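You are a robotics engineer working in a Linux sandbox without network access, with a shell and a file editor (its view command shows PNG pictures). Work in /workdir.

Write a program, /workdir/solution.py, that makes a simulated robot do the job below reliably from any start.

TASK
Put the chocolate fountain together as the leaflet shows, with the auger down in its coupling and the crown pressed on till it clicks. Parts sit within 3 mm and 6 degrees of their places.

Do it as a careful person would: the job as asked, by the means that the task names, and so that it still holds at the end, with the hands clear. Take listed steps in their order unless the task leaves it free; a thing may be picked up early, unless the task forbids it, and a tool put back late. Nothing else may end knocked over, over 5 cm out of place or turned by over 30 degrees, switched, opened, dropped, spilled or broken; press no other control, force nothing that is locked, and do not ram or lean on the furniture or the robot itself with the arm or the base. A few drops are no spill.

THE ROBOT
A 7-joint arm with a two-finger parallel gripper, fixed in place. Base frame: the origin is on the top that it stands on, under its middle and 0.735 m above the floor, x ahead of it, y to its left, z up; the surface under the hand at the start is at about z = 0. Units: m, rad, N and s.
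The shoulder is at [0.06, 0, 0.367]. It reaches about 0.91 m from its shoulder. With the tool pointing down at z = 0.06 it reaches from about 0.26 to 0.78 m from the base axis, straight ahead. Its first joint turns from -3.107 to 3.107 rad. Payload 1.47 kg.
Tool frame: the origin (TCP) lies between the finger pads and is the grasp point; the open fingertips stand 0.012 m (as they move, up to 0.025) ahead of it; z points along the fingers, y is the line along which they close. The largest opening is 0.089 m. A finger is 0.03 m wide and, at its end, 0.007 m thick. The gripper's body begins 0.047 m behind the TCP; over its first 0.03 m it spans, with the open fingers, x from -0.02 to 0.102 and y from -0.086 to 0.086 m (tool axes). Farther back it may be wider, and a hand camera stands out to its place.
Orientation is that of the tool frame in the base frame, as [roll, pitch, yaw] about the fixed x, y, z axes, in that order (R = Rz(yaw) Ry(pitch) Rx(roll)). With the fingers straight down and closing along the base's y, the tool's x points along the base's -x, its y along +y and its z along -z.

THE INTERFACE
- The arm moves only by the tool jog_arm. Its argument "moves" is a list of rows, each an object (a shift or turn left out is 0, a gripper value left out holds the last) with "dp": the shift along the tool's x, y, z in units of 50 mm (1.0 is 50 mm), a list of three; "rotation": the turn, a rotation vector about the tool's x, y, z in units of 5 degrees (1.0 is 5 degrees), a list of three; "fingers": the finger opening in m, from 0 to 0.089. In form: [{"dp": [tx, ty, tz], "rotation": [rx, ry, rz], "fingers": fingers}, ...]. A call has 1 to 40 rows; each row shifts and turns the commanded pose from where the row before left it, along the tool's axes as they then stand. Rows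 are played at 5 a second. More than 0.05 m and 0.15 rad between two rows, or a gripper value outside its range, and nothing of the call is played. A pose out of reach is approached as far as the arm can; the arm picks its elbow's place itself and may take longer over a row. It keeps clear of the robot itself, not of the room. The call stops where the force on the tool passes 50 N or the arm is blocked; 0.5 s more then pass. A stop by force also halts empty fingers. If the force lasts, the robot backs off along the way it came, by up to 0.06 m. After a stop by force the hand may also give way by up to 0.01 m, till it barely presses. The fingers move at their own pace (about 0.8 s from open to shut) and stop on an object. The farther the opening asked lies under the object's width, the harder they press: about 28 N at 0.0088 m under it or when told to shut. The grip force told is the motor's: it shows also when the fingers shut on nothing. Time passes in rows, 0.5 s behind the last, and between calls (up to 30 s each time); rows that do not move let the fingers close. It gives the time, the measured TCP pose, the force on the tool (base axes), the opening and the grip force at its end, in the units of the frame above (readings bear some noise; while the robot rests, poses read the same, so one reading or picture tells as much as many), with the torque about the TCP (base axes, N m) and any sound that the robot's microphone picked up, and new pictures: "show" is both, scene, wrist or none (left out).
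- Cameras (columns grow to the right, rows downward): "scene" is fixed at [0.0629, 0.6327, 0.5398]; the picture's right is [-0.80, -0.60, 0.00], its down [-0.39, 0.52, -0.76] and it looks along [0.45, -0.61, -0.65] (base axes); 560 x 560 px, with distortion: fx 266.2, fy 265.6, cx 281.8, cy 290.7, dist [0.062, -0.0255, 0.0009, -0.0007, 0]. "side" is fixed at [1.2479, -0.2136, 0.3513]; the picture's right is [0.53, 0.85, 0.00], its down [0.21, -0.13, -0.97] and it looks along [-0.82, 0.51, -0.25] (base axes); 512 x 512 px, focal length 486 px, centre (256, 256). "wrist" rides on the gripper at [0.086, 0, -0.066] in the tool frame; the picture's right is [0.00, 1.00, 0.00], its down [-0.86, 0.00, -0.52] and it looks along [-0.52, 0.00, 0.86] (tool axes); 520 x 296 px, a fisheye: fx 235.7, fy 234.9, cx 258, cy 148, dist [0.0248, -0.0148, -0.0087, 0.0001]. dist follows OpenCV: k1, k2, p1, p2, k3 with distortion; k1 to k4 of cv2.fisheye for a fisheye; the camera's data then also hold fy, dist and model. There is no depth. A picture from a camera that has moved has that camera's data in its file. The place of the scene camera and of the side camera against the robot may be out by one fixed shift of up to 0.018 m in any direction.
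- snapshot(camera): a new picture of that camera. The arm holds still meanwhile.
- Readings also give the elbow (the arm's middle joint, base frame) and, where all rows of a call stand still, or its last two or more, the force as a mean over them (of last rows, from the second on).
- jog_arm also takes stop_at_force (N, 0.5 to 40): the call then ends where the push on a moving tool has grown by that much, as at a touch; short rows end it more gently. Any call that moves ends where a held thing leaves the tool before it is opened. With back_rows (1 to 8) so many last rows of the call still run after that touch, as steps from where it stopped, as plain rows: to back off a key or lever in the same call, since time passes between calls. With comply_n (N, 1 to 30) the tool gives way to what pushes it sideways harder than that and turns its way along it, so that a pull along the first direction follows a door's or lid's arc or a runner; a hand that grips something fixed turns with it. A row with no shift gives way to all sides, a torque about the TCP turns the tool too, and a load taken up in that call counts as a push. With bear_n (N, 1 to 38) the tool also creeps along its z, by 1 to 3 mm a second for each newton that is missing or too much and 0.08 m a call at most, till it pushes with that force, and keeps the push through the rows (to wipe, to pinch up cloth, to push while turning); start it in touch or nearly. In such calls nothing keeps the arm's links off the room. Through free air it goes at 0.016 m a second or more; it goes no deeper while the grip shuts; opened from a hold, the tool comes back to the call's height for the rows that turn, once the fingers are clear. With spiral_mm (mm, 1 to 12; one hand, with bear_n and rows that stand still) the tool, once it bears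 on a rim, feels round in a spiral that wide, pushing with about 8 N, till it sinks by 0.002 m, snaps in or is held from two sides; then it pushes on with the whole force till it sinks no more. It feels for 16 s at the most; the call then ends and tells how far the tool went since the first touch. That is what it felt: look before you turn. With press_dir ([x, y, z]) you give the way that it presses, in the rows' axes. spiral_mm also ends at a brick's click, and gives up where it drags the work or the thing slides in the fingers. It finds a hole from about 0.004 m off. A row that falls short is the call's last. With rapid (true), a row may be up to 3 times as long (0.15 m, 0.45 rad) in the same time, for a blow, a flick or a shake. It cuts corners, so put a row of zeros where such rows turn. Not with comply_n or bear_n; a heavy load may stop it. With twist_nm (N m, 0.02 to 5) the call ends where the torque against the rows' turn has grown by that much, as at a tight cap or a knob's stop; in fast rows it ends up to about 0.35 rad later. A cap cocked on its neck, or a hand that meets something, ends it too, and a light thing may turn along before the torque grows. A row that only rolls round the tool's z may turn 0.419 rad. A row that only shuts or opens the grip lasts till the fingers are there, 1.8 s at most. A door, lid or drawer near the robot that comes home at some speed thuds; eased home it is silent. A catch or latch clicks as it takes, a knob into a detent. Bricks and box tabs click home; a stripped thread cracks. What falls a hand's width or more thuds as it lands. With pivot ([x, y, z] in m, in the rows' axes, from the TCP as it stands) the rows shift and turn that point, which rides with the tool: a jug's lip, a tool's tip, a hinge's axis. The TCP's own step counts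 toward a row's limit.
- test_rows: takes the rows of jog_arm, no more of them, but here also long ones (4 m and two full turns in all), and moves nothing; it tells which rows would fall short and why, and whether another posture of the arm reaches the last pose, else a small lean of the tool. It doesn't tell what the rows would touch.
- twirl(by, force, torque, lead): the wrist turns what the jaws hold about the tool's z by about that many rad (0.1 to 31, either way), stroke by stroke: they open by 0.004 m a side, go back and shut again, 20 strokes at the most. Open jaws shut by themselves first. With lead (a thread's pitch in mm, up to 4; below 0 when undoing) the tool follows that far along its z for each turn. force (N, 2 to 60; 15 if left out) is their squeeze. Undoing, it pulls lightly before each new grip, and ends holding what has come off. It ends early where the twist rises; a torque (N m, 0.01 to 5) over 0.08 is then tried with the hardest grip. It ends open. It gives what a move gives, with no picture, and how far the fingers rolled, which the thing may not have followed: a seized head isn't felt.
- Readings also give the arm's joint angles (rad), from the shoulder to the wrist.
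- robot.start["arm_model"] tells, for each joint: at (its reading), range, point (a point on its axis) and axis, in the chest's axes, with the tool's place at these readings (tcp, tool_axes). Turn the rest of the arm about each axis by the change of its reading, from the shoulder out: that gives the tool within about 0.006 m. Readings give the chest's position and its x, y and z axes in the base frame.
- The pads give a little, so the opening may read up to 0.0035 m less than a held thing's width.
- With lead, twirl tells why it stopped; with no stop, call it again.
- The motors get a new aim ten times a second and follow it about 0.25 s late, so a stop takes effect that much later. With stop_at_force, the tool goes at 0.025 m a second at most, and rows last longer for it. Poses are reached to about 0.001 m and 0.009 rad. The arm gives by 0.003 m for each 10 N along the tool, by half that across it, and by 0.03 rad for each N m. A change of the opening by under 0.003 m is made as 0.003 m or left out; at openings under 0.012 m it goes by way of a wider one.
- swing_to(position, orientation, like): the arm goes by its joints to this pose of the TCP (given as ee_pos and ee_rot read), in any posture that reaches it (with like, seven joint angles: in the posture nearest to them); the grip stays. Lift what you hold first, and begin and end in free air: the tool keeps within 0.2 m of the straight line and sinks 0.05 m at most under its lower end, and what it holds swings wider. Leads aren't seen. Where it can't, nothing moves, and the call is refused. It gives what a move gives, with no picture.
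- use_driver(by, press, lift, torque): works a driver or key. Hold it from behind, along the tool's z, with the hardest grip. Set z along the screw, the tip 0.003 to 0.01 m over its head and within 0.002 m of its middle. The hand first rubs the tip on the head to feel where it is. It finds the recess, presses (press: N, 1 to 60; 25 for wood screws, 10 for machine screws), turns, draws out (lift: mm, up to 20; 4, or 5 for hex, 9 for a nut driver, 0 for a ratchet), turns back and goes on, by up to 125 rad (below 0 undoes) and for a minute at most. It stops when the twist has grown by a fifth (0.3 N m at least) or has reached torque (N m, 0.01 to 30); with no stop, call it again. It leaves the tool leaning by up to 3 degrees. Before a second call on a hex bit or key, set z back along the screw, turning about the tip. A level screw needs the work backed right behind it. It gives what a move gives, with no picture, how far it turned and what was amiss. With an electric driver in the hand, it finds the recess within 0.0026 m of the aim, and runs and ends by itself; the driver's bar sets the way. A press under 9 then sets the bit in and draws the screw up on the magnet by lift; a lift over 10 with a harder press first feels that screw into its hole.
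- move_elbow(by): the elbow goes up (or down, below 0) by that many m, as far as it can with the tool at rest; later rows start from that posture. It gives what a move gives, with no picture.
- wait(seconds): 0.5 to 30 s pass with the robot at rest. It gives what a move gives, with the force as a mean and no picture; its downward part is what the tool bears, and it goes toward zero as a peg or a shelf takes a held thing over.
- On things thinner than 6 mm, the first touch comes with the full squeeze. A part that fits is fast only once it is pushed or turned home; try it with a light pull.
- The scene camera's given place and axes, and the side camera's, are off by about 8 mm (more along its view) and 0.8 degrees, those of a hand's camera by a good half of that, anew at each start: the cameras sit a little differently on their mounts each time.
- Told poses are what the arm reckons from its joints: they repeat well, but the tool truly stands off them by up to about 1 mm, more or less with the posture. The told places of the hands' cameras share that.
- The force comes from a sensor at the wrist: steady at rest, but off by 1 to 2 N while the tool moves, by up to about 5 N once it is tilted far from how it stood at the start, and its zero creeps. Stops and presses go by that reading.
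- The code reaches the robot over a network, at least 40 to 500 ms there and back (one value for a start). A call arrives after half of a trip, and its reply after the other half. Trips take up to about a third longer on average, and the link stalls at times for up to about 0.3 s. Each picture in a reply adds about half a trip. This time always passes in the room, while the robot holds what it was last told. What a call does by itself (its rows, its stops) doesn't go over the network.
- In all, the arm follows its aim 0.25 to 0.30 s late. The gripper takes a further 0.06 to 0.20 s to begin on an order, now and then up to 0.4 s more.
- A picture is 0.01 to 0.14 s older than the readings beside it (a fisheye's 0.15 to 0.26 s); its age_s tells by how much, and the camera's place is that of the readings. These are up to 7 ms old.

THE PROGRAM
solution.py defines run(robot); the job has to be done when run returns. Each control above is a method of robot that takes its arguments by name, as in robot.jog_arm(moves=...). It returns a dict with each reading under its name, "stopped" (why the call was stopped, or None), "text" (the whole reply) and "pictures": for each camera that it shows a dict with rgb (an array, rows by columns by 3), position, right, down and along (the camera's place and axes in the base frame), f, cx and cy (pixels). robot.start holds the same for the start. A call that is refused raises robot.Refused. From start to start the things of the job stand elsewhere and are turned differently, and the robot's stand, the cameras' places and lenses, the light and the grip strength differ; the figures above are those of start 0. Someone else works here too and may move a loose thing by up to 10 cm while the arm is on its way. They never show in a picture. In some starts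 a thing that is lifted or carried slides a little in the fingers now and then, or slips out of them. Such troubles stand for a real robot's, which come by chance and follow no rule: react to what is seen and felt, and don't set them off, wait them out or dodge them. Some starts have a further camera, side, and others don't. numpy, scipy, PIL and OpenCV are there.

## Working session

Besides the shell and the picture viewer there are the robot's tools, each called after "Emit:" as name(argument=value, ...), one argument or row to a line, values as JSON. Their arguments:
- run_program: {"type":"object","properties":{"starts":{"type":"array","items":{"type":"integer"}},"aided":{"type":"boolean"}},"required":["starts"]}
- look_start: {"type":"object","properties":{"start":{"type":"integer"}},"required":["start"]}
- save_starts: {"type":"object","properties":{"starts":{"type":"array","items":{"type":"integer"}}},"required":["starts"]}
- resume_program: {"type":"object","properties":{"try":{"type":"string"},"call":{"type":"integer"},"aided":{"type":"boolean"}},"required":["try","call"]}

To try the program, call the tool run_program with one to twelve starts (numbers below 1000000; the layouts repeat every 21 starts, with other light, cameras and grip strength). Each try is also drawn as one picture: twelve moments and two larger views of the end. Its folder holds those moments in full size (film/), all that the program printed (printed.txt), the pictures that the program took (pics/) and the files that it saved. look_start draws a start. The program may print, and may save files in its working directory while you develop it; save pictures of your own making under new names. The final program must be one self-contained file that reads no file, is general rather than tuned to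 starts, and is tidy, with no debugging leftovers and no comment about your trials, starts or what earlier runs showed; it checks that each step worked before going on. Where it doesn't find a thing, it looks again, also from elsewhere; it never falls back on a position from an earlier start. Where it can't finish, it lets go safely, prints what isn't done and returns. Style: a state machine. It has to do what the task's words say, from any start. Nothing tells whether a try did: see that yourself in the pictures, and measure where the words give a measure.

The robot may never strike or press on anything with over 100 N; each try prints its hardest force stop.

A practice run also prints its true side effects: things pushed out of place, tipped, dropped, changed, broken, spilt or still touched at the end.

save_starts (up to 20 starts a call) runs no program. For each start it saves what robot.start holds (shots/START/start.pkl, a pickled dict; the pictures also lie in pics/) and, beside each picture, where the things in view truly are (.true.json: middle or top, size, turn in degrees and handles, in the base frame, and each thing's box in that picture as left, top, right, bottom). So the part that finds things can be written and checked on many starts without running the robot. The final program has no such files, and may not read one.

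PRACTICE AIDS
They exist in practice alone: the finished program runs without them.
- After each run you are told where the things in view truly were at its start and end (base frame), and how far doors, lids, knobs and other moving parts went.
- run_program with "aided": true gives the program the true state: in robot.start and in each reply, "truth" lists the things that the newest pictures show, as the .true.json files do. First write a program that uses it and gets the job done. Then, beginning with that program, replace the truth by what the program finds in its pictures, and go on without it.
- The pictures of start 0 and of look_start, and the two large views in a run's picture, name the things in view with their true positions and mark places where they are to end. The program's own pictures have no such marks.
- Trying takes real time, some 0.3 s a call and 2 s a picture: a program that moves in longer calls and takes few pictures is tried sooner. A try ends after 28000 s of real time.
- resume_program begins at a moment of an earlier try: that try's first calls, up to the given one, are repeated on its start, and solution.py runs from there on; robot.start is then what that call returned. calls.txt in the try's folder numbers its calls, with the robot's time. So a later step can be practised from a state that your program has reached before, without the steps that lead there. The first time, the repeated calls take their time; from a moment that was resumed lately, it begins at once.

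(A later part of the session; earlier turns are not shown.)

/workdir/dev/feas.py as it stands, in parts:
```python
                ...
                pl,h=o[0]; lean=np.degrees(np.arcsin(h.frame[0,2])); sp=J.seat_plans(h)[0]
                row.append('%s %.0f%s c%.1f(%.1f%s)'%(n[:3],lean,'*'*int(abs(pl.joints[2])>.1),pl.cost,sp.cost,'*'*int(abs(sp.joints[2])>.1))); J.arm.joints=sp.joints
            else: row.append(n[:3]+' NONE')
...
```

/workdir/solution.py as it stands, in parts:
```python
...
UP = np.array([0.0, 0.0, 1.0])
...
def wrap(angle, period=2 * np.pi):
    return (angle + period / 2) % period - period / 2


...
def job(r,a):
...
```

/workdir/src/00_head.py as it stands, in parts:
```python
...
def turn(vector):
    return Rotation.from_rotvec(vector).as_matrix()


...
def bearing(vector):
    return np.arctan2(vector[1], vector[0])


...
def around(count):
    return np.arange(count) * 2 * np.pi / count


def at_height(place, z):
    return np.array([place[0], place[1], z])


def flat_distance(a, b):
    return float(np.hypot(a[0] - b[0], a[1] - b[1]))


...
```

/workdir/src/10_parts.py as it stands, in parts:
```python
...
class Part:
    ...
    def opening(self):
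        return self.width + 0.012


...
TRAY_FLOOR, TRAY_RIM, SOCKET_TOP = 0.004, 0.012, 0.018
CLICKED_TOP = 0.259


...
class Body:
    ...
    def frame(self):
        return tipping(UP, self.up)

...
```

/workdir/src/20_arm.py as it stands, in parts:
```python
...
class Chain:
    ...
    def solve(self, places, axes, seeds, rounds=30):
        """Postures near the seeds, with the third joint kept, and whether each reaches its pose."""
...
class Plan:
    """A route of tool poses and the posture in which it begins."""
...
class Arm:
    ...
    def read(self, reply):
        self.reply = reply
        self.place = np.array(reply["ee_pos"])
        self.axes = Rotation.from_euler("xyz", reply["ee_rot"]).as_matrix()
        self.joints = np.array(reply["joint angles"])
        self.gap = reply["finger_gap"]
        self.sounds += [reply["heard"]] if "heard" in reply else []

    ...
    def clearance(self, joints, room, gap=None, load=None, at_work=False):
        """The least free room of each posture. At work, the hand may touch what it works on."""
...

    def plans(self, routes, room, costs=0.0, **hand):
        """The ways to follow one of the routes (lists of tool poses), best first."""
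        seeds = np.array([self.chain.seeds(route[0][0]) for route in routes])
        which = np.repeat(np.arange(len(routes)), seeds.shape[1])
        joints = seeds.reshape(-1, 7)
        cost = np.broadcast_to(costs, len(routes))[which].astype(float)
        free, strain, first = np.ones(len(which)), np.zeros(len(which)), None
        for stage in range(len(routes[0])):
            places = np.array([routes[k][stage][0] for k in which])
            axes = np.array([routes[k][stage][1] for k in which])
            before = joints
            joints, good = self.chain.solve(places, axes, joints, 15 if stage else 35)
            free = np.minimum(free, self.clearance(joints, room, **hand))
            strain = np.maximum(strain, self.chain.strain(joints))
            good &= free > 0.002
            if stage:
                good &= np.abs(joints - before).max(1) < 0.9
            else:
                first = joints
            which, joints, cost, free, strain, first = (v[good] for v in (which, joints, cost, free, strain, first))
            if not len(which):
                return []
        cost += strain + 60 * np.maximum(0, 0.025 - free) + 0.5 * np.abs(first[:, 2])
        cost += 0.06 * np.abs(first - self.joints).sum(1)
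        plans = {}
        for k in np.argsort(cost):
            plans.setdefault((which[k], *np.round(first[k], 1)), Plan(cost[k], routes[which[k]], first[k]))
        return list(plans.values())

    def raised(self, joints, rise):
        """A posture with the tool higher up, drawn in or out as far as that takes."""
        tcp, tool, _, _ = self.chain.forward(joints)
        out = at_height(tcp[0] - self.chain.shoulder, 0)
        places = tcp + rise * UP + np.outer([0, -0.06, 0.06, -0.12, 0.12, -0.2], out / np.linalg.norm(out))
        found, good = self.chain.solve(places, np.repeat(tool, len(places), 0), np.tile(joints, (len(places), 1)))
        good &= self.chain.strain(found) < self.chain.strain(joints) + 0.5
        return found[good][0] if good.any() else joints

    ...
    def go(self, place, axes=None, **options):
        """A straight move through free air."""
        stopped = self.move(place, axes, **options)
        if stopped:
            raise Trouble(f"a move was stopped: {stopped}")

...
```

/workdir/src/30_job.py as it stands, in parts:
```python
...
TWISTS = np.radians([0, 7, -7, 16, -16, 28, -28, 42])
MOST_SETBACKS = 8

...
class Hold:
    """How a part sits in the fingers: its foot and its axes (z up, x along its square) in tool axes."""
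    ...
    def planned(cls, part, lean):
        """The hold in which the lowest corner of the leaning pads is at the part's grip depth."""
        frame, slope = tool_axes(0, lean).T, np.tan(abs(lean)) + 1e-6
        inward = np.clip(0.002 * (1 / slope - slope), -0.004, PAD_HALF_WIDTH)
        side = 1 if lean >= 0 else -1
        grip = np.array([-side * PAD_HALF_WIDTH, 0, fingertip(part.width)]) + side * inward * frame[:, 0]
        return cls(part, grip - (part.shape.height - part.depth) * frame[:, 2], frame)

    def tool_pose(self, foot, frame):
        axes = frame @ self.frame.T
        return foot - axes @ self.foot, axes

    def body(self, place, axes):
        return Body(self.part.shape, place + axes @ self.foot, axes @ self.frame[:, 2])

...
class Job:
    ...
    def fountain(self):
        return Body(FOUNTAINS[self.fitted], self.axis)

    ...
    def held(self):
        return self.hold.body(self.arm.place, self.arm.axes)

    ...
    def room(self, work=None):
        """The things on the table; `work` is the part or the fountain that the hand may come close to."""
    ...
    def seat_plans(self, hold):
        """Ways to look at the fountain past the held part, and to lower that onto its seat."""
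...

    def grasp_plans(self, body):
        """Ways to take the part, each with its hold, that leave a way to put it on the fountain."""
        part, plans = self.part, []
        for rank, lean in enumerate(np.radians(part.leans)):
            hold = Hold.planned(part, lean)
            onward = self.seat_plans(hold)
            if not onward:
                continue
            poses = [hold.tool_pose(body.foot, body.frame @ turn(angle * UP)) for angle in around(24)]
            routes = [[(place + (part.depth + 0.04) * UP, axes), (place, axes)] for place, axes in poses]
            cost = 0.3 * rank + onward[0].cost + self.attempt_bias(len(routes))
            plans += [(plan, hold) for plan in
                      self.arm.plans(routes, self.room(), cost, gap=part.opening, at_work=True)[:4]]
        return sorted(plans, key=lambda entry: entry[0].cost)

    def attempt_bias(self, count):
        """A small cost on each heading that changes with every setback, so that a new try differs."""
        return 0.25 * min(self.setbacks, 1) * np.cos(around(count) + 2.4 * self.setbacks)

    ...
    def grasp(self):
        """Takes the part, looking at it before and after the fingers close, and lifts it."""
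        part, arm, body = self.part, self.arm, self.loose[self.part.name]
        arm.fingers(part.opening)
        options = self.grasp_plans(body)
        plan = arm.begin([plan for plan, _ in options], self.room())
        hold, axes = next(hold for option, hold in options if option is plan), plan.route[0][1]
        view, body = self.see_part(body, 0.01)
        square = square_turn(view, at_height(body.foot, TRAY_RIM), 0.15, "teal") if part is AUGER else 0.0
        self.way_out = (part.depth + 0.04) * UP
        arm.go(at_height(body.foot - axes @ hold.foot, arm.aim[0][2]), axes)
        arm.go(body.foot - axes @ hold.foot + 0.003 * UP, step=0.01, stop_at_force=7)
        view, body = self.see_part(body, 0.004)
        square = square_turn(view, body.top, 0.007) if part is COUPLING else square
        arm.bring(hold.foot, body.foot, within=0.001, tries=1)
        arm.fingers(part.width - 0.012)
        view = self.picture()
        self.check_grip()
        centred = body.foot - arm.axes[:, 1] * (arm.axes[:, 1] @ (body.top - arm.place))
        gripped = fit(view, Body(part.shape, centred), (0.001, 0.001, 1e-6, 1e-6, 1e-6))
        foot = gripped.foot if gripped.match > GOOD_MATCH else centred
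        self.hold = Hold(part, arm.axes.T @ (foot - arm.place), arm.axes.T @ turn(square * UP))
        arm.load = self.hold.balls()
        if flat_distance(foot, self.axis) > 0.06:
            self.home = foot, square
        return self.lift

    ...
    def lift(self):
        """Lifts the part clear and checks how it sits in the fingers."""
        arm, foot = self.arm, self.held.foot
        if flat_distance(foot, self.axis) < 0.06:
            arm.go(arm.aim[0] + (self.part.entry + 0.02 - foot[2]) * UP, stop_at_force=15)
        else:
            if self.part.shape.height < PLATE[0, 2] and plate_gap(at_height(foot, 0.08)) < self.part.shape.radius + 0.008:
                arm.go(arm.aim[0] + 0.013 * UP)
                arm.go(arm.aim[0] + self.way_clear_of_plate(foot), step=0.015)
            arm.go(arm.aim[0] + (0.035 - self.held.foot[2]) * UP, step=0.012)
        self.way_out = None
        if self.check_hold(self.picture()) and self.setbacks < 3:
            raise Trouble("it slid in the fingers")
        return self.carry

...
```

```bash
cd /workdir; python - <<'E'
s=open('src/20_arm.py').read()
a=s.index('    def plans(self'); b=s.index('    def raised(')
s=s[:a]+'''    def plans(self, routes, room, costs=0.0, **hand):
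        """The ways to follow one of the routes (lists of tool poses), best first.

        The hand's balls are a little generous: at work they may overlap a thing, as a last resort.
        """
        seeds = np.array([self.chain.seeds(route[0][0]) for route in routes])
        which = np.repeat(np.arange(len(routes)), seeds.shape[1])
        joints = seeds.reshape(-1, 7)
        cost = np.broadcast_to(costs, len(routes))[which].astype(float)
        free, strain, first = np.ones(len(which)), np.zeros(len(which)), None
        for stage in range(len(routes[0])):
            places = np.array([routes[k][stage][0] for k in which])
            axes = np.array([routes[k][stage][1] for k in which])
            before = joints
            joints, good = self.chain.solve(places, axes, joints, 15 if stage else 35)
            free = np.minimum(free, self.clearance(joints, room, **hand))
            strain = np.maximum(strain, self.chain.strain(joints))
            if stage:
                good &= (free > -0.004) & (np.abs(joints - before).max(1) < 0.9)
            else:
                good &= free > 0.003
                first, cost = joints, cost + 40 * np.maximum(0, 0.015 - free)
            which, joints, cost, free, strain, first = (v[good] for v in (which, joints, cost, free, strain, first))
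            if not len(which):
                return []
        cost += strain + 60 * np.maximum(0, 0.025 - free) + 600 * np.maximum(0, 0.004 - free)
        cost += 0.5 * np.abs(first[:, 2]) + 0.06 * np.abs(first - self.joints).sum(1)
        plans = {}
        for k in np.argsort(cost):
            plans.setdefault((which[k], *np.round(first[k], 1)), Plan(cost[k], routes[which[k]], first[k]))
        return list(plans.values())

'''+s[b:]
open('src/20_arm.py','w').write(s)
s=open('src/30_job.py').read()
a=s.index('    def grasp_plans('); b=s.index('    def attempt_bias(')
s=s[:a]+'''    def grasp_plans(self, body):
        """Ways to take the part, each with its hold, that leave a way to put it on the fountain."""
        part, options = self.part, []
        for rank, lean in enumerate(np.radians(part.leans)):
            if options and options[0][0].cost < 0.3 * rank:
                break
            hold = Hold.planned(part, lean)
            onward = self.seat_plans(hold)
            poses = [hold.tool_pose(body.foot, body.frame @ turn(angle * UP)) for angle in around(HEADINGS)]
            for along_fingers in (False, True) if onward else ():
                routes = [[(place + (part.depth + 0.04) * (-axes[:, 2] if along_fingers else UP), axes), (place, axes)]
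                          for place, axes in poses]
                cost = 0.3 * (rank + along_fingers) + onward[0].cost + self.attempt_bias(HEADINGS)
                plans = self.arm.plans(routes, self.room(), cost, gap=part.opening, at_work=True)
                options = sorted(options + [(plan, hold) for plan in plans[:4]], key=lambda option: option[0].cost)
        return options

'''+s[b:]
s=s.replace("MOST_SETBACKS = 8","HEADINGS = 36\nMOST_SETBACKS = 8")
s=s.replace('''        self.way_out = (part.depth + 0.04) * UP
        arm.go(at_height(body.foot - axes @ hold.foot, arm.aim[0][2]), axes)
''','''        self.way_out = plan.route[0][0] - plan.route[1][0]
        arm.go(body.foot - axes @ hold.foot + self.way_out, axes)
''')
s=s.replace('''            arm.go(arm.aim[0] + (0.035 - self.held.foot[2]) * UP, step=0.012)
''','''            arm.go(arm.aim[0] + (0.035 - self.held.foot[2]) * UP, step=0.012)
            if np.hypot(*self.way_out[:2]) > 0.005:
                arm.go(arm.aim[0] + at_height(self.way_out, 0), step=0.015)
''')
open('src/30_job.py','w').write(s)
s=open('src/10_parts.py').read()
s=s.replace("return self.width + 0.012","return self.width + 0.011")
s=s.replace("CLICKED_TOP = 0.259\n","")
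open('src/10_parts.py','w').write(s)
s=open('dev/feas.py').read()
s=s.replace("row.append('%s %.0f%s c","row.append('%s %.0f%s'%(n[:3],lean,'/'*int(flat_distance(pl.route[0][0],pl.route[1][0])>.005))+'%s c").replace("%(n[:3],lean,'*'*int","%('*'*int")
open('dev/feas.py','w').write(s)
E
export OMP_NUM_THREADS=1; (python dev/feas.py 0 1 2 3 4 5 6 7 8 9 10 > /tmp/f1.txt &) ; python dev/feas.py 11 12 13 14 15 16 17 18 19 20 > /tmp/f2.txt; sleep 20; cat /tmp/f1.txt /tmp/f2.txt
```

```text
0 7s bas 30* c1.1(0.2)|cou 30 c1.1(0.1)|aug 30 c0.2(0.1)|tow 30 c0.1(0.1)|sie 63 c0.9(0.2)|lar 45 c0.2(0.0)|med 40 c1.0(0.0)|sma 35 c0.1(0.0)|cro 30 c0.9(0.0)
1 7s bas 30* c1.2(0.3)|cou 30/* c1.5(0.0)|aug 30 c0.3(0.0)|tow 30 c0.1(0.1)|sie 63 c1.3(0.2)|lar 45 c0.2(0.0)|med 40 c0.6(0.0)|sma 35 c0.2(0.0)|cro 30 c0.8(0.0)
2 6s bas 30* c1.1(0.3)|cou 15 c1.4(0.3)|aug 30 c0.3(0.2)|tow 30 c0.1(0.1)|sie 63 c1.1(0.4)|lar 45 c0.2(0.0)|med 40 c0.2(0.0)|sma 35 c0.1(0.0)|cro 30 c0.2(0.0)
3 6s bas 30* c1.1(0.2)|cou 30/* c2.3(0.1)|aug 15 c0.5(0.1)|tow 30 c0.2(0.1)|sie 63 c1.7(0.6)|lar 45 c0.2(0.0)|med 40 c0.3(0.0)|sma 35 c0.1(0.0)|cro 30 c0.3(0.0)
4 7s bas 30* c1.1(0.2)|cou 30 c1.1(0.1)|aug 30 c0.2(0.1)|tow 30 c0.1(0.1)|sie 63 c0.9(0.2)|lar 45 c0.2(0.0)|med 40 c1.0(0.0)|sma 35 c0.1(0.0)|cro 30 c0.9(0.0)
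5 7s bas 30 c0.5(0.2)|cou 30 c0.5(0.0)|aug 30 c0.2(0.0)|tow 30 c0.2(0.1)|sie 63/* c2.6(0.2)|lar 45* c0.9(0.0)|med 40* c0.8(0.0)|sma 20 c0.8(0.1)|cro 45* c1.7(0.1)
6 7s bas 30 c0.8(0.2)|cou 30 c0.3(0.1)|aug 30 c0.2(0.1)|tow 30 c0.2(0.1)|sie 63/ c2.9(0.1)|lar 45* c0.7(0.0)|med 40* c0.7(0.0)|sma 20 c0.7(0.1)|cro 45/* c1.7(0.1)
7 7s bas 30* c1.1(0.2)|cou 30* c0.9(0.1)|aug 30 c0.1(0.1)|tow 30 c0.1(0.1)|sie 63 c0.9(0.1)|lar 45 c0.2(0.0)|med 40* c2.3(0.0)|sma 35 c0.1(0.0)|cro 45 c2.4(0.0)
8 7s bas 30* c1.1(0.2)|cou 30 c1.5(0.1)|aug 30 c0.2(0.1)|tow 30 c0.1(0.1)|sie 63 c0.9(0.2)|lar 45 c0.2(0.0)|med 40 c0.9(0.0)|sma 35 c0.1(0.0)|cro 30 c0.8(0.0)
9 8s bas 30 c1.2(0.2)|cou 30 c0.8(0.0)|aug 30 c0.2(0.0)|tow 30 c0.2(0.1)|sie 63/* c2.4(0.1)|lar 45* c0.8(0.0)|med 40* c0.8(0.0)|sma 20 c0.7(0.1)|cro 45/* c1.8(0.1)
10 6s bas 30* c1.1(0.3)|cou 30/* c1.1(0.1)|aug 30 c0.2(0.1)|tow 30 c0.1(0.1)|sie 63 c1.1(0.4)|lar 45 c0.2(0.0)|med 40 c0.3(0.0)|sma 35 c0.1(0.0)|cro 30 c0.3(0.0)
11 8s bas 30* c1.1(0.2)|cou 30/* c1.1(0.0)|aug 30 c0.2(0.0)|tow 30 c0.1(0.1)|sie 63 c1.2(0.1)|lar 45 c0.2(0.0)|med 40* c1.4(0.0)|sma 35 c0.1(0.0)|cro 30 c1.2(0.0)
12 9s bas 30 c0.8(0.2)|cou 45/ c2.4(0.1)|aug 30 c0.2(0.1)|tow 30 c0.2(0.1)|sie 63/ c2.9(0.1)|lar 45* c0.7(0.0)|med 40* c0.7(0.0)|sma 20 c0.7(0.1)|cro 45/* c1.7(0.1)
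13 8s bas 30 c0.8(0.2)|cou 30 c0.3(0.1)|aug 30 c0.2(0.1)|tow 30 c0.2(0.1)|sie 63/ c2.9(0.1)|lar 45* c0.7(0.0)|med 40* c0.7(0.0)|sma 20 c0.7(0.1)|cro 45/* c1.7(0.1)
14 8s bas 46 c3.3(0.2)|cou 30 c0.5(0.0)|aug 30 c0.3(0.0)|tow 30 c0.2(0.1)|sie 63/* c2.4(0.1)|lar 45* c0.8(0.0)|med 40* c0.8(0.0)|sma 20 c0.7(0.1)|cro 45/* c1.8(0.1)
15 8s bas 30 c0.8(0.2)|cou 30 c0.4(0.1)|aug 30 c0.2(0.1)|tow 30 c0.2(0.1)|sie 63/ c2.9(0.1)|lar 45* c0.7(0.0)|med 40* c0.7(0.0)|sma 20 c0.7(0.1)|cro 45/* c1.7(0.1)
16 7s bas 30* c1.1(0.2)|cou 30* c1.0(0.0)|aug 30 c0.3(0.0)|tow 30 c0.1(0.1)|sie 63 c1.2(0.1)|lar 45 c0.2(0.0)|med 40* c1.4(0.0)|sma 35 c0.1(0.0)|cro 30 c0.7(0.0)
17 6s bas 30* c1.1(0.2)|cou 30* c0.9(0.1)|aug 30 c0.2(0.1)|tow 30 c0.1(0.1)|sie 63 c0.9(0.2)|lar 45 c0.2(0.0)|med 40 c0.9(0.0)|sma 35 c0.1(0.0)|cro 30 c0.7(0.0)
18 9s bas 30 c1.6(0.2)|cou 45/ c6.5(0.1)|aug 30 c0.2(0.1)|tow 30 c0.2(0.1)|sie 63/ c2.9(0.1)|lar 45* c0.7(0.0)|med 40* c0.7(0.0)|sma 20 c0.7(0.1)|cro 45/* c1.7(0.1)
19 7s bas 30* c1.1(0.2)|cou 30* c1.0(0.0)|aug 30 c0.2(0.0)|tow 30 c0.1(0.1)|sie 63 c1.2(0.1)|lar 45 c0.2(0.0)|med 40 c1.2(0.0)|sma 35 c0.2(0.0)|cro 30 c0.9(0.0)
20 7s bas 30* c1.1(0.2)|cou 30 c1.3(0.1)|aug 30 c0.2(0.1)|tow 30 c0.1(0.1)|sie 63 c0.9(0.2)|lar 45 c0.2(0.0)|med 40 c1.0(0.0)|sma 35 c0.1(0.0)|cro 30 c0.9(0.0)
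```

```bash
cd /workdir; cat > dev/logwrap.py <<'E'


# ======== development logging ========
np.set_printoptions(precision=4,suppress=True,linewidth=200)
import pickle,builtins,traceback,time as _time
LOGF=open('log.txt','w')
def log(*a,**k): builtins.print(*a,**k,file=LOGF,flush=True)
def print(*a): builtins.print(*[str(x)[:160] for x in a]); log('PRINT',*a)
NAMES={'chocolate fountain base':'base','fountain basin':'basin','drive coupling':'drive coupling','auger':'auger','fountain tower':'tower','lump sieve':'lump sieve','large tier':'large tier','medium tier':'medium tier','small tier':'small tier','fountain crown':'crown','chocolate fountain leaflet':'leaflet'}
def mm(v): return np.round(np.array(v)*1000,1).tolist()
class Log:
    def __init__(s,r): s.r=r; s.start=r.start; s.Refused=r.Refused; s.T={}; s.n=0; s.job=None; s.inh=None; s.q=None; s.state=''; s.t=0; s.tr(r.start)
    def foot(s,n):
        t=s.T[n]; return np.array([*t['centre'][:2],t['foot_top_z'][0]])
    def tr(s,o):
        J=s.job; held=J.part.name if J and J.hold else None
        if not held: s.inh=None
        for t in o.get('truth') or []:
            if t['name'] in NAMES:
                n=NAMES[t['name']]; old=s.T.get(n); s.T[n]=t
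                if n==held:
                    c=J.arm.axes.T@(np.array(t['centre'])-J.arm.place) if 'ee_pos' not in o else Rotation.from_euler('xyz',o['ee_rot']).as_matrix().T@(np.array(t['centre'])-o['ee_pos'])
                    if s.inh is not None and np.linalg.norm(c-s.inh)>0.0028: log('EVENT inhand',n,s.n,s.t,mm(c-s.inh),'tilt',t['tilt'],t['centre'],'gap',o.get('finger_gap'),o.get('stopped')); s.inh=c
                    if s.inh is None: s.inh=c
                elif old is not None and np.linalg.norm(np.array(old['centre'])-t['centre'])>0.0035: log('EVENT moved',n,s.n,s.t,old['centre'],t['centre'],old['yaw'],t['yaw'],t['tilt'],'tcp',o.get('ee_pos'))
    def __getattr__(s,n):
        def f(**k):
            try: o=getattr(s.r,n)(**k)
            except s.Refused as e:
                log('  REFUSED',n,s.q,'->',np.array(k.get('like',[])),np.array(k.get('position',[])),e); raise
            s.n+=1; s.t=o.get('t',s.t); s.tr(o); s.q=o.get('joint angles',s.q)
            known=('t','ee_pos','ee_rot','force','mean force','wrist_torque','finger_gap','grasp_force','joint angles','elbow','chest position','chest axes','stopped','text','pictures','truth','taken',"joints allow a turn about the tool's z of")
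            ex={a:b for a,b in o.items() if a not in known and not a.startswith('stopped in') and a!='every row is in reach'}
            opt={a:b for a,b in k.items() if a not in('moves','show','position','orientation','like','press_dir')}
            if n=='swing_to': opt=np.round(s.q,2).tolist(),'dq %.2f'%np.abs(np.array(s.q)-k['like']).max()
            if n=='snapshot':
                a=s.job.arm; pickle.dump(dict(pic=o['pictures']['wrist'],p=a.place,R=a.axes,gap=a.gap,truth=dict(s.T),mount=s.job.mount),open(f'{s.n:03d}_{s.state}_{s.job.part.name.split()[-1] if s.job.part.name.split()[-1]!="tier" else s.job.part.name.split()[0]}.pkl','wb')); log(f'  #{s.n} snap')
            elif 'ee_pos' in o: log(f"  #{s.n} {n[:5]} {opt or ''} t{o['t']} p{o['ee_pos']} F{o['force']} g{o['finger_gap']}",(o['stopped'] or '')[:60],ex or '')
            elif ex: log(f'  #{s.n}',n,ex)
            return o
        return f
def _wrap(name):
    f=getattr(Job,name)
    def g(self):
        r=self.robot; r.state=name; part=self.part.name; log('STATE',name,part,'t',r.t,'#',r.n,'cpu %.0f'%_time.process_time())
        try: return f(self)
        finally:
            if r.T and self.axis is not None and 'base' in r.T:
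                msg=['axis',mm((self.axis-r.foot('base'))[:2])]
                if name in('survey',): msg+=[{k:mm((b.foot-r.foot(k))[:2]) for k,b in self.loose.items() if k in r.T},'mount',mm(self.mount)]
                if name=='see_fountain': msg+=['turn %.1f'%wrap(np.degrees(self.shaft_turn)-r.T['base']['yaw'],90)]
                if self.hold and part in r.T:
                    h=self.held; msg+=['held',mm((h.foot+h.top)/2-r.T[part]['centre']),'tilt',r.T[part]['tilt']]
                    if self.part.square: msg+=['sq %.1f'%wrap(np.degrees(bearing(self.arm.axes@self.hold.frame[:,0]))-r.T[part]['yaw'],90)]
                if name in('inspect','review','press_crown') and part in r.T: msg+=['foot',mm(r.foot(part)-at_height(r.foot('base'),0)),'tilt',r.T[part]['tilt']]
                log('  ERR',name,part,*msg)
    g.__name__=name; setattr(Job,name,g)
for _n in 'survey see_fountain search grasp lift carry seat inspect press_crown back_off put_back review finish'.split():
    if hasattr(Job,_n): _wrap(_n)
def run(robot):
    r=Log(robot); r.job=Job(r)
    try: r.job.run()
    except Exception: log(traceback.format_exc()); builtins.print(traceback.format_exc()[-600:])
E
cat > dev/mk.sh <<'E'
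#!/bin/sh
cd /workdir
if [ "$1" = final ]; then cat src/*.py > solution.py; else cat src/*.py dev/logwrap.py > solution.py; fi
python -m py_compile solution.py && wc -l solution.py
E
chmod +x dev/mk.sh; dev/mk.sh; python -m pyflakes solution.py 2>/dev/null | head
```

```text
1400 solution.py
```

Emit:
run_program(
  starts=[0,5],
  aided=true,
)

```text
start 0: the program ran to its end; ended at 475 s after 327 calls; force stops 0; side effects: none; picture: runs/013_start0/film.png
truly, at the start (base frame, m): chocolate fountain base middle [0.46, 0.26, 0.05], turned 0.0 degrees; fountain basin middle [0.138, 0.307, 0.023], turned 0.0 degrees; drive coupling middle [0.296, 0.179, 0.017], turned -6.0 degrees; auger middle [0.29, 0.282, 0.071], turned 0.0 degrees; fountain tower middle [0.29, 0.362, 0.084], turned 0.0 degrees; lump sieve middle [0.736, 0.219, 0.017], turned 0.0 degrees; large tier middle [0.655, 0.337, 0.019], turned 0.0 degrees; medium tier middle [0.805, 0.347, 0.019], turned 0.0 degrees; small tier middle [0.63, 0.212, 0.019], turned 0.0 degrees; fountain crown middle [0.838, 0.217, 0.019], turned 0.0 degrees; basin tray middle [0.19, 0.287, 0.008], turned 0.0 degrees; chocolate fountain leaflet middle [0.459, 0.542, 0.133], turned -4.0 degrees
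truly, at the end (base frame, m): chocolate fountain base middle [0.46, 0.26, 0.05], turned 0.0 degrees; fountain basin middle [0.46, 0.26, 0.094], turned -60.0 degrees; drive coupling middle [0.46, 0.26, 0.1], turned 90.0 degrees; auger middle [0.46, 0.26, 0.168], turned -1.0 degrees; fountain tower middle [0.461, 0.26, 0.159], turned -3.0 degrees; lump sieve middle [0.461, 0.26, 0.092], turned 78.0 degrees; large tier middle [0.461, 0.26, 0.127], turned 0.0 degrees; medium tier middle [0.461, 0.26, 0.163], turned 29.0 degrees; small tier middle [0.461, 0.26, 0.2], turned 45.0 degrees; fountain crown middle [0.461, 0.26, 0.244], turned 129.0 degrees; chocolate fountain leaflet middle [0.459, 0.542, 0.133], turned -4.0 degrees; tier tray middle [0.73, 0.287, 0.006], turned 0.0 degrees; basin tray middle [0.19, 0.287, 0.008], turned 0.0 degrees
truly, parts that move: kitchen tap lever turns from 0 (shut) to 40 (open) degrees: -0 at the start, -0 to -0 on the way, -0 at the end; kitchen tap spout turns from 0 (shut) to 60 (open) degrees: 0 at the start, 0 to 0 on the way, 0 at the end
The fountain is together and its crown has clicked.

start 5: the program ran to its end; ended at 677 s after 442 calls; force stops 0; side effects: none; picture: runs/013_start5/film.png
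truly, at the start (base frame, m): chocolate fountain base middle [0.495, 0.127, 0.05], turned -135.0 degrees; fountain basin middle [0.757, 0.342, 0.023], turned -131.0 degrees; drive coupling middle [0.6, 0.362, 0.017], turned 117.0 degrees; auger middle [0.638, 0.244, 0.071], turned -131.0 degrees; fountain tower middle [0.698, 0.192, 0.084], turned -131.0 degrees; lump sieve middle [0.269, -0.025, 0.017], turned -138.0 degrees; large tier middle [0.408, -0.059, 0.019], turned -138.0 degrees; medium tier middle [0.303, -0.167, 0.019], turned -138.0 degrees; small tier middle [0.344, 0.051, 0.019], turned -138.0 degrees; fountain crown middle [0.192, -0.091, 0.019], turned -138.0 degrees; chocolate fountain leaflet middle [0.692, -0.069, 0.133], turned -133.0 degrees; tier tray middle [0.319, -0.072, 0.006], turned -138.0 degrees
truly, at the end (base frame, m): chocolate fountain base middle [0.495, 0.127, 0.05], turned -135.0 degrees; fountain basin middle [0.495, 0.128, 0.094], turned 138.0 degrees; drive coupling middle [0.495, 0.127, 0.1], turned 135.0 degrees; auger middle [0.495, 0.127, 0.168], turned -134.0 degrees; fountain tower middle [0.495, 0.128, 0.159], turned -149.0 degrees; lump sieve middle [0.495, 0.128, 0.092], turned 58.0 degrees; large tier middle [0.495, 0.128, 0.127], turned -119.0 degrees; medium tier middle [0.495, 0.128, 0.163], turned -119.0 degrees; small tier middle [0.494, 0.128, 0.199], turned -89.0 degrees; fountain crown middle [0.224, 0.258, 0.025], turned 61.0 degrees; chocolate fountain leaflet middle [0.692, -0.069, 0.133], turned -133.0 degrees; tier tray middle [0.319, -0.072, 0.006], turned -138.0 degrees
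truly, parts that move: kitchen tap lever turns from 0 (shut) to 40 (open) degrees: -0 at the start, -0 to -0 on the way, -0 at the end
press_crown, crown: the crown did not click
press_crown, crown: the fingers missed the crown
press_crown, crown: the fingers missed the crown
press_crown, crown: the fingers missed the crown
press_crown, crown: the crown is not where it was
press_crown, crown: the crown is not where it was
press_crown, crown: the fingers missed the crown
press_crown, crown: the fingers missed the crown
press_crown, crown: the crown is not where it was
Not done: the crown has not clicked
```

```bash
cd /workdir; grep -E "ERR|EVENT|PRINT|REFUSED" runs/013_start0/log.txt | cut -c1-330 | grep -v "ERR seat"; echo; grep -E "EVENT|REFUSED|ERR survey|ERR see_" runs/013_start5/log.txt | cut -c1-330; sed -n '/STATE grasp crown/,/PRINT/p' runs/013_start5/log.txt | cut -c1-220
```

```text
  ERR survey basin axis [1.6, 3.2] {'basin': [-0.7, 0.6], 'large tier': [-0.9, 0.1], 'medium tier': [-1.8, 0.1], 'lump sieve': [-1.4, 0.6], 'small tier': [-0.8, 0.7], 'crown': [-2.1, 0.8], 'auger': [-0.1, 0.3], 'drive coupling': [-0.8, 0.8], 'tower': [-0.4, -0.3]} mount [2.6, 3.5, -0.0, 6.3, 1.2, -2.3]
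  ERR see_fountain basin axis [-1.2, 0.4] turn 1.6
  ERR grasp basin axis [-1.2, 0.4] held [-0.3, -1.1, 0.0] tilt 0
  ERR lift basin axis [-1.2, 0.4] held [-0.7, -1.5, -0.0] tilt 0
  ERR carry basin axis [-1.3, -0.9] held [-0.6, -0.1, -1.3] tilt 0
  ERR inspect basin axis [-0.7, 0.0] foot [0.0, 0.0, 75.0] tilt 0
  ERR grasp drive coupling axis [-0.7, 0.0] held [-0.0, -1.4, 0.0] tilt 0 sq 0.1
  ERR lift drive coupling axis [-0.7, 0.0] held [-0.2, -1.8, 0.0] tilt 0 sq 0.1
  ERR carry drive coupling axis [-0.8, -0.1] held [-0.1, -0.8, -1.1] tilt 2 sq -3.4
EVENT inhand drive coupling 93 167.4 [1.7, -0.9, -3.2] tilt 0 [0.46, 0.26, 0.1] gap 0.0323 None
  ERR inspect drive coupling axis [-0.2, 0.3] foot [0.0, 0.0, 87.0] tilt 0
  ERR grasp auger axis [-0.2, 0.3] held [-0.3, -0.3, -0.5] tilt 0 sq 1.9
  ERR lift auger axis [-0.2, 0.3] held [-0.1, -0.3, -0.7] tilt 0 sq 1.9
  ERR carry auger axis [-0.5, 0.1] held [0.6, 0.7, -0.9] tilt 0 sq 1.8
  ERR inspect auger axis [-0.4, 0.2] foot [0.0, 1.0, 101.0] tilt 0
  ERR grasp tower axis [-0.4, 0.2] held [0.3, 0.3, 0.0] tilt 0
  ERR lift tower axis [-0.4, 0.2] held [0.2, 0.9, 0.2] tilt 0
  ERR carry tower axis [0.5, 0.5] held [0.3, 0.9, -0.1] tilt 0
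  ERR inspect tower axis [-0.5, -0.2] foot [-1.0, -1.0, 79.0] tilt 0
  ERR grasp lump sieve axis [-0.5, -0.2] held [-1.7, -0.9, -0.5] tilt 0
  ERR lift lump sieve axis [-0.5, -0.2] held [-0.8, -0.7, -0.2] tilt 0
  ERR carry lump sieve axis [-0.2, -0.5] held [2.2, -1.2, 1.1] tilt 0
  ERR inspect lump sieve axis [0.7, -1.2] foot [0.0, -1.0, 79.0] tilt 0
  ERR grasp large tier axis [0.7, -1.2] held [-1.3, -0.8, 0.0] tilt 0
  ERR lift large tier axis [0.7, -1.2] held [-0.5, -0.4, -0.4] tilt 0
  ERR carry large tier axis [-0.5, -0.8] held [0.1, 0.0, 0.6] tilt 0
  ERR inspect large tier axis [0.2, -0.6] foot [1.0, 0.0, 111.0] tilt 1
  ERR grasp medium tier axis [0.2, -0.6] held [-1.0, -0.2, -0.0] tilt 0
  ERR lift medium tier axis [0.2, -0.6] held [-0.5, -0.1, 0.3] tilt 0
  ERR carry medium tier axis [-0.1, 0.2] held [-0.9, 0.6, 1.1] tilt 0
  ERR inspect medium tier axis [0.0, -0.8] foot [1.0, 0.0, 148.0] tilt 0
  ERR grasp small tier axis [0.0, -0.8] held [-2.0, 0.1, 0.0] tilt 0
  ERR lift small tier axis [0.0, -0.8] held [-1.2, -0.6, -0.7] tilt 0
  ERR carry small tier axis [0.5, 0.2] held [-0.4, 0.1, 0.8] tilt 0
  ERR inspect small tier axis [0.2, -0.1] foot [1.0, 0.0, 185.0] tilt 0
  ERR grasp crown axis [0.2, -0.1] held [-0.8, 0.5, -0.5] tilt 0
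  ERR lift crown axis [0.2, -0.1] held [-0.8, 0.0, 0.0] tilt 0
  ERR carry crown axis [0.5, 0.1] held [-0.4, 0.8, 1.3] tilt 0
  ERR inspect crown axis [0.1, 0.3] foot [1.0, 0.0, 230.0] tilt 0
  ERR press_crown crown axis [0.1, 0.3] foot [1.0, 0.0, 229.0] tilt 0
  ERR see_fountain crown axis [-0.1, 0.1] turn 21.3
PRINT The fountain is together and its crown has clicked.
  ERR finish crown axis [-0.1, 0.1]

  ERR survey basin axis [-5.6, 0.5] {'basin': [-0.4, -1.2], 'large tier': [0.2, -0.2], 'medium tier': [-0.2, 1.1], 'lump sieve': [0.7, 0.5], 'small tier': [0.3, -0.6], 'crown': [0.2, 0.4], 'tower': [-1.1, -1.3], 'auger': [-1.0, -0.3], 'drive coupling': [0.5, -1.0]} mount [-5.4, -0.4, 2.6, 7.4, 3.8, 6.6]
  ERR see_fountain basin axis [-0.1, -1.8] turn 1.2
EVENT moved tower 327 500.7 [0.494, 0.128, 0.159] [0.499, 0.127, 0.16] -148.0 -149.0 3 tcp [0.5027, 0.1331, 0.2759]
EVENT moved medium tier 327 500.7 [0.495, 0.128, 0.163] [0.499, 0.127, 0.164] -119.0 -119.0 2 tcp [0.5027, 0.1331, 0.2759]
EVENT moved small tier 327 500.7 [0.494, 0.128, 0.199] [0.5, 0.127, 0.2] -88.0 -89.0 2 tcp [0.5027, 0.1331, 0.2759]
EVENT moved crown 327 500.7 [0.494, 0.128, 0.246] [0.5, 0.129, 0.248] -2.0 -3.0 14 tcp [0.5027, 0.1331, 0.2759]
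EVENT moved auger 328 502.7 [0.498, 0.127, 0.168] [0.504, 0.124, 0.168] -135.0 -135.0 8 tcp [0.504, 0.1327, 0.2493]
EVENT moved tower 328 502.7 [0.499, 0.127, 0.16] [0.504, 0.125, 0.161] -149.0 -148.0 7 tcp [0.504, 0.1327, 0.2493]
EVENT moved large tier 328 502.7 [0.497, 0.128, 0.128] [0.501, 0.126, 0.129] -123.0 -118.0 7 tcp [0.504, 0.1327, 0.2493]
EVENT moved medium tier 328 502.7 [0.499, 0.127, 0.164] [0.505, 0.125, 0.165] -119.0 -118.0 7 tcp [0.504, 0.1327, 0.2493]
EVENT moved small tier 328 502.7 [0.5, 0.127, 0.2] [0.509, 0.123, 0.201] -89.0 -89.0 4 tcp [0.504, 0.1327, 0.2493]
EVENT moved crown 328 502.7 [0.5, 0.129, 0.248] [0.49, 0.127, 0.241] -3.0 20.0 64 tcp [0.504, 0.1327, 0.2493]
EVENT moved auger 329 506.6 [0.504, 0.124, 0.168] [0.494, 0.122, 0.168] -135.0 -135.0 4 tcp [0.5044, 0.1323, 0.2497]
EVENT moved tower 329 506.6 [0.504, 0.125, 0.161] [0.494, 0.122, 0.161] -148.0 -149.0 4 tcp [0.5044, 0.1323, 0.2497]
EVENT moved large tier 329 506.6 [0.501, 0.126, 0.129] [0.494, 0.124, 0.129] -118.0 -119.0 4 tcp [0.5044, 0.1323, 0.2497]
EVENT moved medium tier 329 506.6 [0.505, 0.125, 0.165] [0.494, 0.122, 0.165] -118.0 -119.0 4 tcp [0.5044, 0.1323, 0.2497]
EVENT moved small tier 329 506.6 [0.509, 0.123, 0.201] [0.493, 0.119, 0.201] -89.0 -89.0 4 tcp [0.5044, 0.1323, 0.2497]
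EVENT moved crown 329 506.6 [0.49, 0.127, 0.241] [0.476, 0.127, 0.242] 20.0 16.0 54 tcp [0.5044, 0.1323, 0.2497]
EVENT moved auger 330 508.1 [0.494, 0.122, 0.168] [0.495, 0.127, 0.168] -135.0 -134.0 0 tcp [0.4995, 0.1292, 0.2687]
EVENT moved tower 330 508.1 [0.494, 0.122, 0.161] [0.495, 0.128, 0.159] -149.0 -149.0 0 tcp [0.4995, 0.1292, 0.2687]
EVENT moved large tier 330 508.1 [0.494, 0.124, 0.129] [0.495, 0.128, 0.127] -119.0 -119.0 0 tcp [0.4995, 0.1292, 0.2687]
EVENT moved medium tier 330 508.1 [0.494, 0.122, 0.165] [0.495, 0.128, 0.163] -119.0 -119.0 0 tcp [0.4995, 0.1292, 0.2687]
EVENT moved small tier 330 508.1 [0.493, 0.119, 0.201] [0.494, 0.128, 0.199] -89.0 -89.0 2 tcp [0.4995, 0.1292, 0.2687]
EVENT moved crown 330 508.1 [0.476, 0.127, 0.242] [0.471, 0.128, 0.238] 16.0 30.0 64 tcp [0.4995, 0.1292, 0.2687]
EVENT moved crown 331 509.7 [0.471, 0.128, 0.238] [0.465, 0.127, 0.237] 30.0 53.0 78 tcp [0.4994, 0.1293, 0.2684]
EVENT moved crown 332 511.1 [0.465, 0.127, 0.237] [0.385, 0.207, 0.032] 53.0 -28.0 145 tcp [0.4995, 0.1293, 0.3184]
EVENT moved crown 333 512.8 [0.385, 0.207, 0.032] [0.222, 0.241, 0.025] -28.0 30.0 71 tcp [0.4559, 0.1679, 0.2938]
EVENT moved crown 334 514.1 [0.222, 0.241, 0.025] [0.224, 0.258, 0.025] 30.0 61.0 71 tcp [0.4566, 0.1674, 0.2938]
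  ERR see_fountain crown axis [-0.2, 0.9] turn -7.2
  ERR see_fountain crown axis [-0.5, -0.4] turn 33.1
  ERR see_fountain crown axis [-0.0, 1.0] turn -18.5
  ERR see_fountain crown axis [-0.3, -0.6] turn 10.2
  ERR see_fountain crown axis [-0.1, 1.1] turn -28.9
  ERR see_fountain crown axis [0.1, 1.1] turn -37.0
  ERR see_fountain crown axis [-0.5, -0.6] turn -1.7
  ERR see_fountain crown axis [-0.0, 0.9] turn -19.0
STATE grasp crown t 430.7 # 281 cpu 32
  #282 jog_a  t432.7 p[0.5127, 0.1155, 0.2898] F[0.1, -0.2, 0.5] g0.0671  
  #283 swing ([0.13, 0.19, 0.0, 1.76, 0.24, 1.46, -2.45], 'dq 0.00') t435.5 p[0.5134, 0.1151, 0.341] F[0.3, -0.1, 0.2] g0.0671  
  #284 swing ([0.67, 0.32, -1.0, 2.5, -0.02, 1.2, 2.75], 'dq 0.01') t442.4 p[0.2469, -0.1242, 0.1496] F[0.3, 0.1, 0.5] g0.0671  
  #285 swing ([0.81, 0.45, -1.0, 2.68, 0.2, 1.0, 2.67], 'dq 0.01') t443.7 p[0.197, -0.0907, 0.0989] F[0.1, 0.0, 0.5] g0.0671  
  #287 wait {'seconds': 0.5} t445.2 p[0.1972, -0.0906, 0.0991] F[-0.1, 0.0, 0.4] g0.0671  
  #288 snap
  #289 jog_a  t446.7 p[0.1974, -0.0921, 0.099] F[-0.1, 0.1, 0.5] g0.0671  
  #290 jog_a {'stop_at_force': 7} t449.5 p[0.1972, -0.0918, 0.0511] F[-0.1, 0.0, 0.3] g0.0671  
  #291 wait {'seconds': 0.5} t450.7 p[0.1972, -0.0918, 0.0513] F[-0.3, 0.1, 0.4] g0.0671  
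  #292 snap
  #293 jog_a  t452.3 p[0.1971, -0.0918, 0.0483] F[-0.2, -0.1, 0.5] g0.0671  
  #294 jog_a  t453.9 p[0.1971, -0.0919, 0.0485] F[-0.1, -0.2, 0.8] g0.0548  
  #295 wait {'seconds': 0.5} t455.2 p[0.1971, -0.0919, 0.0485] F[0.0, -0.1, 0.8] g0.0548  
  #296 snap
  ERR grasp crown axis [0.9, -0.6] held [0.2, -0.2, -0.5] tilt 0
STATE lift crown t 455.2 # 296 cpu 33
  #297 jog_a  t457.0 p[0.1971, -0.0919, 0.0796] F[0.1, 0.1, 0.1] g0.0548  
  #298 wait {'seconds': 0.5} t458.3 p[0.1972, -0.0919, 0.0793] F[0.0, 0.1, 0.0] g0.0548  
  #299 snap
  ERR lift crown axis [0.9, -0.6] held [0.3, -0.2, -0.7] tilt 0
STATE carry crown t 458.3 # 299 cpu 33
  #300 swing ([0.59, 0.39, -0.9, 2.5, 0.03, 1.15, 2.72], 'dq 0.00') t461.0 p[0.2472, -0.1246, 0.1293] F[-0.3, -0.2, 0.1] g0.0548  
  #301 swing ([0.82, -0.25, -0.03, 2.22, -0.83, 1.3, 1.87], 'dq 0.03') t464.3 p[0.4521, 0.1691, 0.4129] F[0.6, 1.1, -0.1] g0.0548  
  #302 swing ([0.79, -0.13, -0.02, 2.37, -0.92, 1.11, 2.07], 'dq 0.03') t466.3 p[0.4511, 0.1699, 0.3142] F[0.5, 1.1, -0.3] g0.0548  
  #304 wait {'seconds': 0.5} t467.9 p[0.4511, 0.1698, 0.314] F[0.6, 1.1, -0.2] g0.0548  
  #305 snap
  #306 jog_a  t469.6 p[0.4919, 0.1301, 0.3139] F[0.3, 1.7, 0.0] g0.0548  
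  ERR carry crown axis [0.4, 0.9] held [-0.4, -0.1, -0.1] tilt 0
STATE seat crown t 469.6 # 306 cpu 34
  #307 jog_a  t470.8 p[0.4912, 0.1318, 0.2905] F[0.4, 1.4, 0.2] g0.0548  
  #308 jog_a  t471.8 p[0.4923, 0.1309, 0.2908] F[0.6, 1.3, 0.1] g0.0548  
  #309 jog_a  t472.8 p[0.4912, 0.1317, 0.2905] F[0.5, 1.4, 0.2] g0.0548  
  #310 jog_a  t473.9 p[0.4921, 0.1308, 0.2904] F[0.5, 1.4, 0.1] g0.0548  
  #311 jog_a {'stop_at_force': 4} t476.2 p[0.4924, 0.1313, 0.2746] F[0.1, 1.5, 1.1] g0.0548 stopped in row 6: the force on the tool changed by as much a 
  #312 jog_a  t477.9 p[0.4923, 0.1313, 0.2746] F[0.6, 1.5, 0.3] g0.0708  
  #313 jog_a  t479.3 p[0.4919, 0.1303, 0.3152] F[0.4, 1.5, 0.3] g0.0708  
  ERR seat crown axis [0.4, 0.9]
STATE inspect crown t 479.3 # 313 cpu 34
  #314 wait {'seconds': 0.5} t480.6 p[0.4919, 0.1304, 0.3152] F[0.5, 1.6, 0.3] g0.0708  
  #315 snap
  ERR inspect crown axis [1.0, 0.8] foot [1.0, 1.0, 230.0] tilt 0
STATE press_crown crown t 480.6 # 315 cpu 34
  #316 jog_a  t482.8 p[0.4919, 0.1304, 0.3152] F[0.4, 1.5, 0.3] g0.0469  
  #317 swing ([0.33, -0.07, -0.04, 2.0, -0.01, 1.22, 1.87], 'dq 0.04') t485.0 p[0.496, 0.1286, 0.3685] F[0.3, 0.6, 0.8] g0.0469  
  #318 swing ([0.32, -0.04, -0.04, 2.11, -0.0, 1.06, 1.86], 'dq 0.04') t486.4 p[0.4962, 0.128, 0.3178] F[0.4, 0.5, 0.8] g0.0469  
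  #320 wait {'seconds': 0.5} t487.9 p[0.4962, 0.128, 0.3181] F[0.3, 0.4, 0.7] g0.0469  
  #321 snap
  #322 jog_a  t489.6 p[0.4963, 0.1285, 0.2904] F[0.2, 0.2, 0.7] g0.0469  
  #323 jog_a {'stop_at_force': 3} t491.7 p[0.4969, 0.1287, 0.2828] F[-0.3, 0.3, 1.7] g0.0469 stopped in row 7: the force on the tool changed by as much a 
  #324 jog_a {'bear_n': 10} t493.7 p[0.4971, 0.1287, 0.2825] F[-1.3, -0.3, 9.1] g0.0473  
  #325 jog_a {'bear_n': 18} t496.6 p[0.4976, 0.1292, 0.2771] F[0.4, -0.1, 6.5] g0.0572  
  #326 jog_a {'bear_n': 26} t498.1 p[0.4996, 0.1298, 0.2826] F[0.5, 0.8, 4.0] g0.0436 stopped in row 4: the held thing left the tool; the commande 
EVENT moved tower 327 500.7 [0.494, 0.128, 0.159] [0.499, 0.127, 0.16] -148.0 -149.0 3 tcp [0.5027, 0.1331, 0.2759]
EVENT moved medium tier 327 500.7 [0.495, 0.128, 0.163] [0.499, 0.127, 0.164] -119.0 -119.0 2 tcp [0.5027, 0.1331, 0.2759]
EVENT moved small tier 327 500.7 [0.494, 0.128, 0.199] [0.5, 0.127, 0.2] -88.0 -89.0 2 tcp [0.5027, 0.1331, 0.2759]
EVENT moved crown 327 500.7 [0.494, 0.128, 0.246] [0.5, 0.129, 0.248] -2.0 -3.0 14 tcp [0.5027, 0.1331, 0.2759]
  #327 jog_a {'bear_n': 32} t500.7 p[0.5027, 0.1331, 0.2759] F[-3.0, 4.5, 20.1] g0.0513  
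EVENT moved auger 328 502.7 [0.498, 0.127, 0.168] [0.504, 0.124, 0.168] -135.0 -135.0 8 tcp [0.504, 0.1327, 0.2493]
EVENT moved tower 328 502.7 [0.499, 0.127, 0.16] [0.504, 0.125, 0.161] -149.0 -148.0 7 tcp [0.504, 0.1327, 0.2493]
EVENT moved large tier 328 502.7 [0.497, 0.128, 0.128] [0.501, 0.126, 0.129] -123.0 -118.0 7 tcp [0.504, 0.1327, 0.2493]
EVENT moved medium tier 328 502.7 [0.499, 0.127, 0.164] [0.505, 0.125, 0.165] -119.0 -118.0 7 tcp [0.504, 0.1327, 0.2493]
EVENT moved small tier 328 502.7 [0.5, 0.127, 0.2] [0.509, 0.123, 0.201] -89.0 -89.0 4 tcp [0.504, 0.1327, 0.2493]
EVENT moved crown 328 502.7 [0.5, 0.129, 0.248] [0.49, 0.127, 0.241] -3.0 20.0 64 tcp [0.504, 0.1327, 0.2493]
  #328 jog_a {'bear_n': 38} t502.7 p[0.504, 0.1327, 0.2493] F[-6.7, 2.3, 32.4] g0.0568  
  ERR press_crown crown axis [1.0, 0.8] foot [-5.0, 0.0, 204.0] tilt 64
PRINT press_crown, crown: the crown did not click
```

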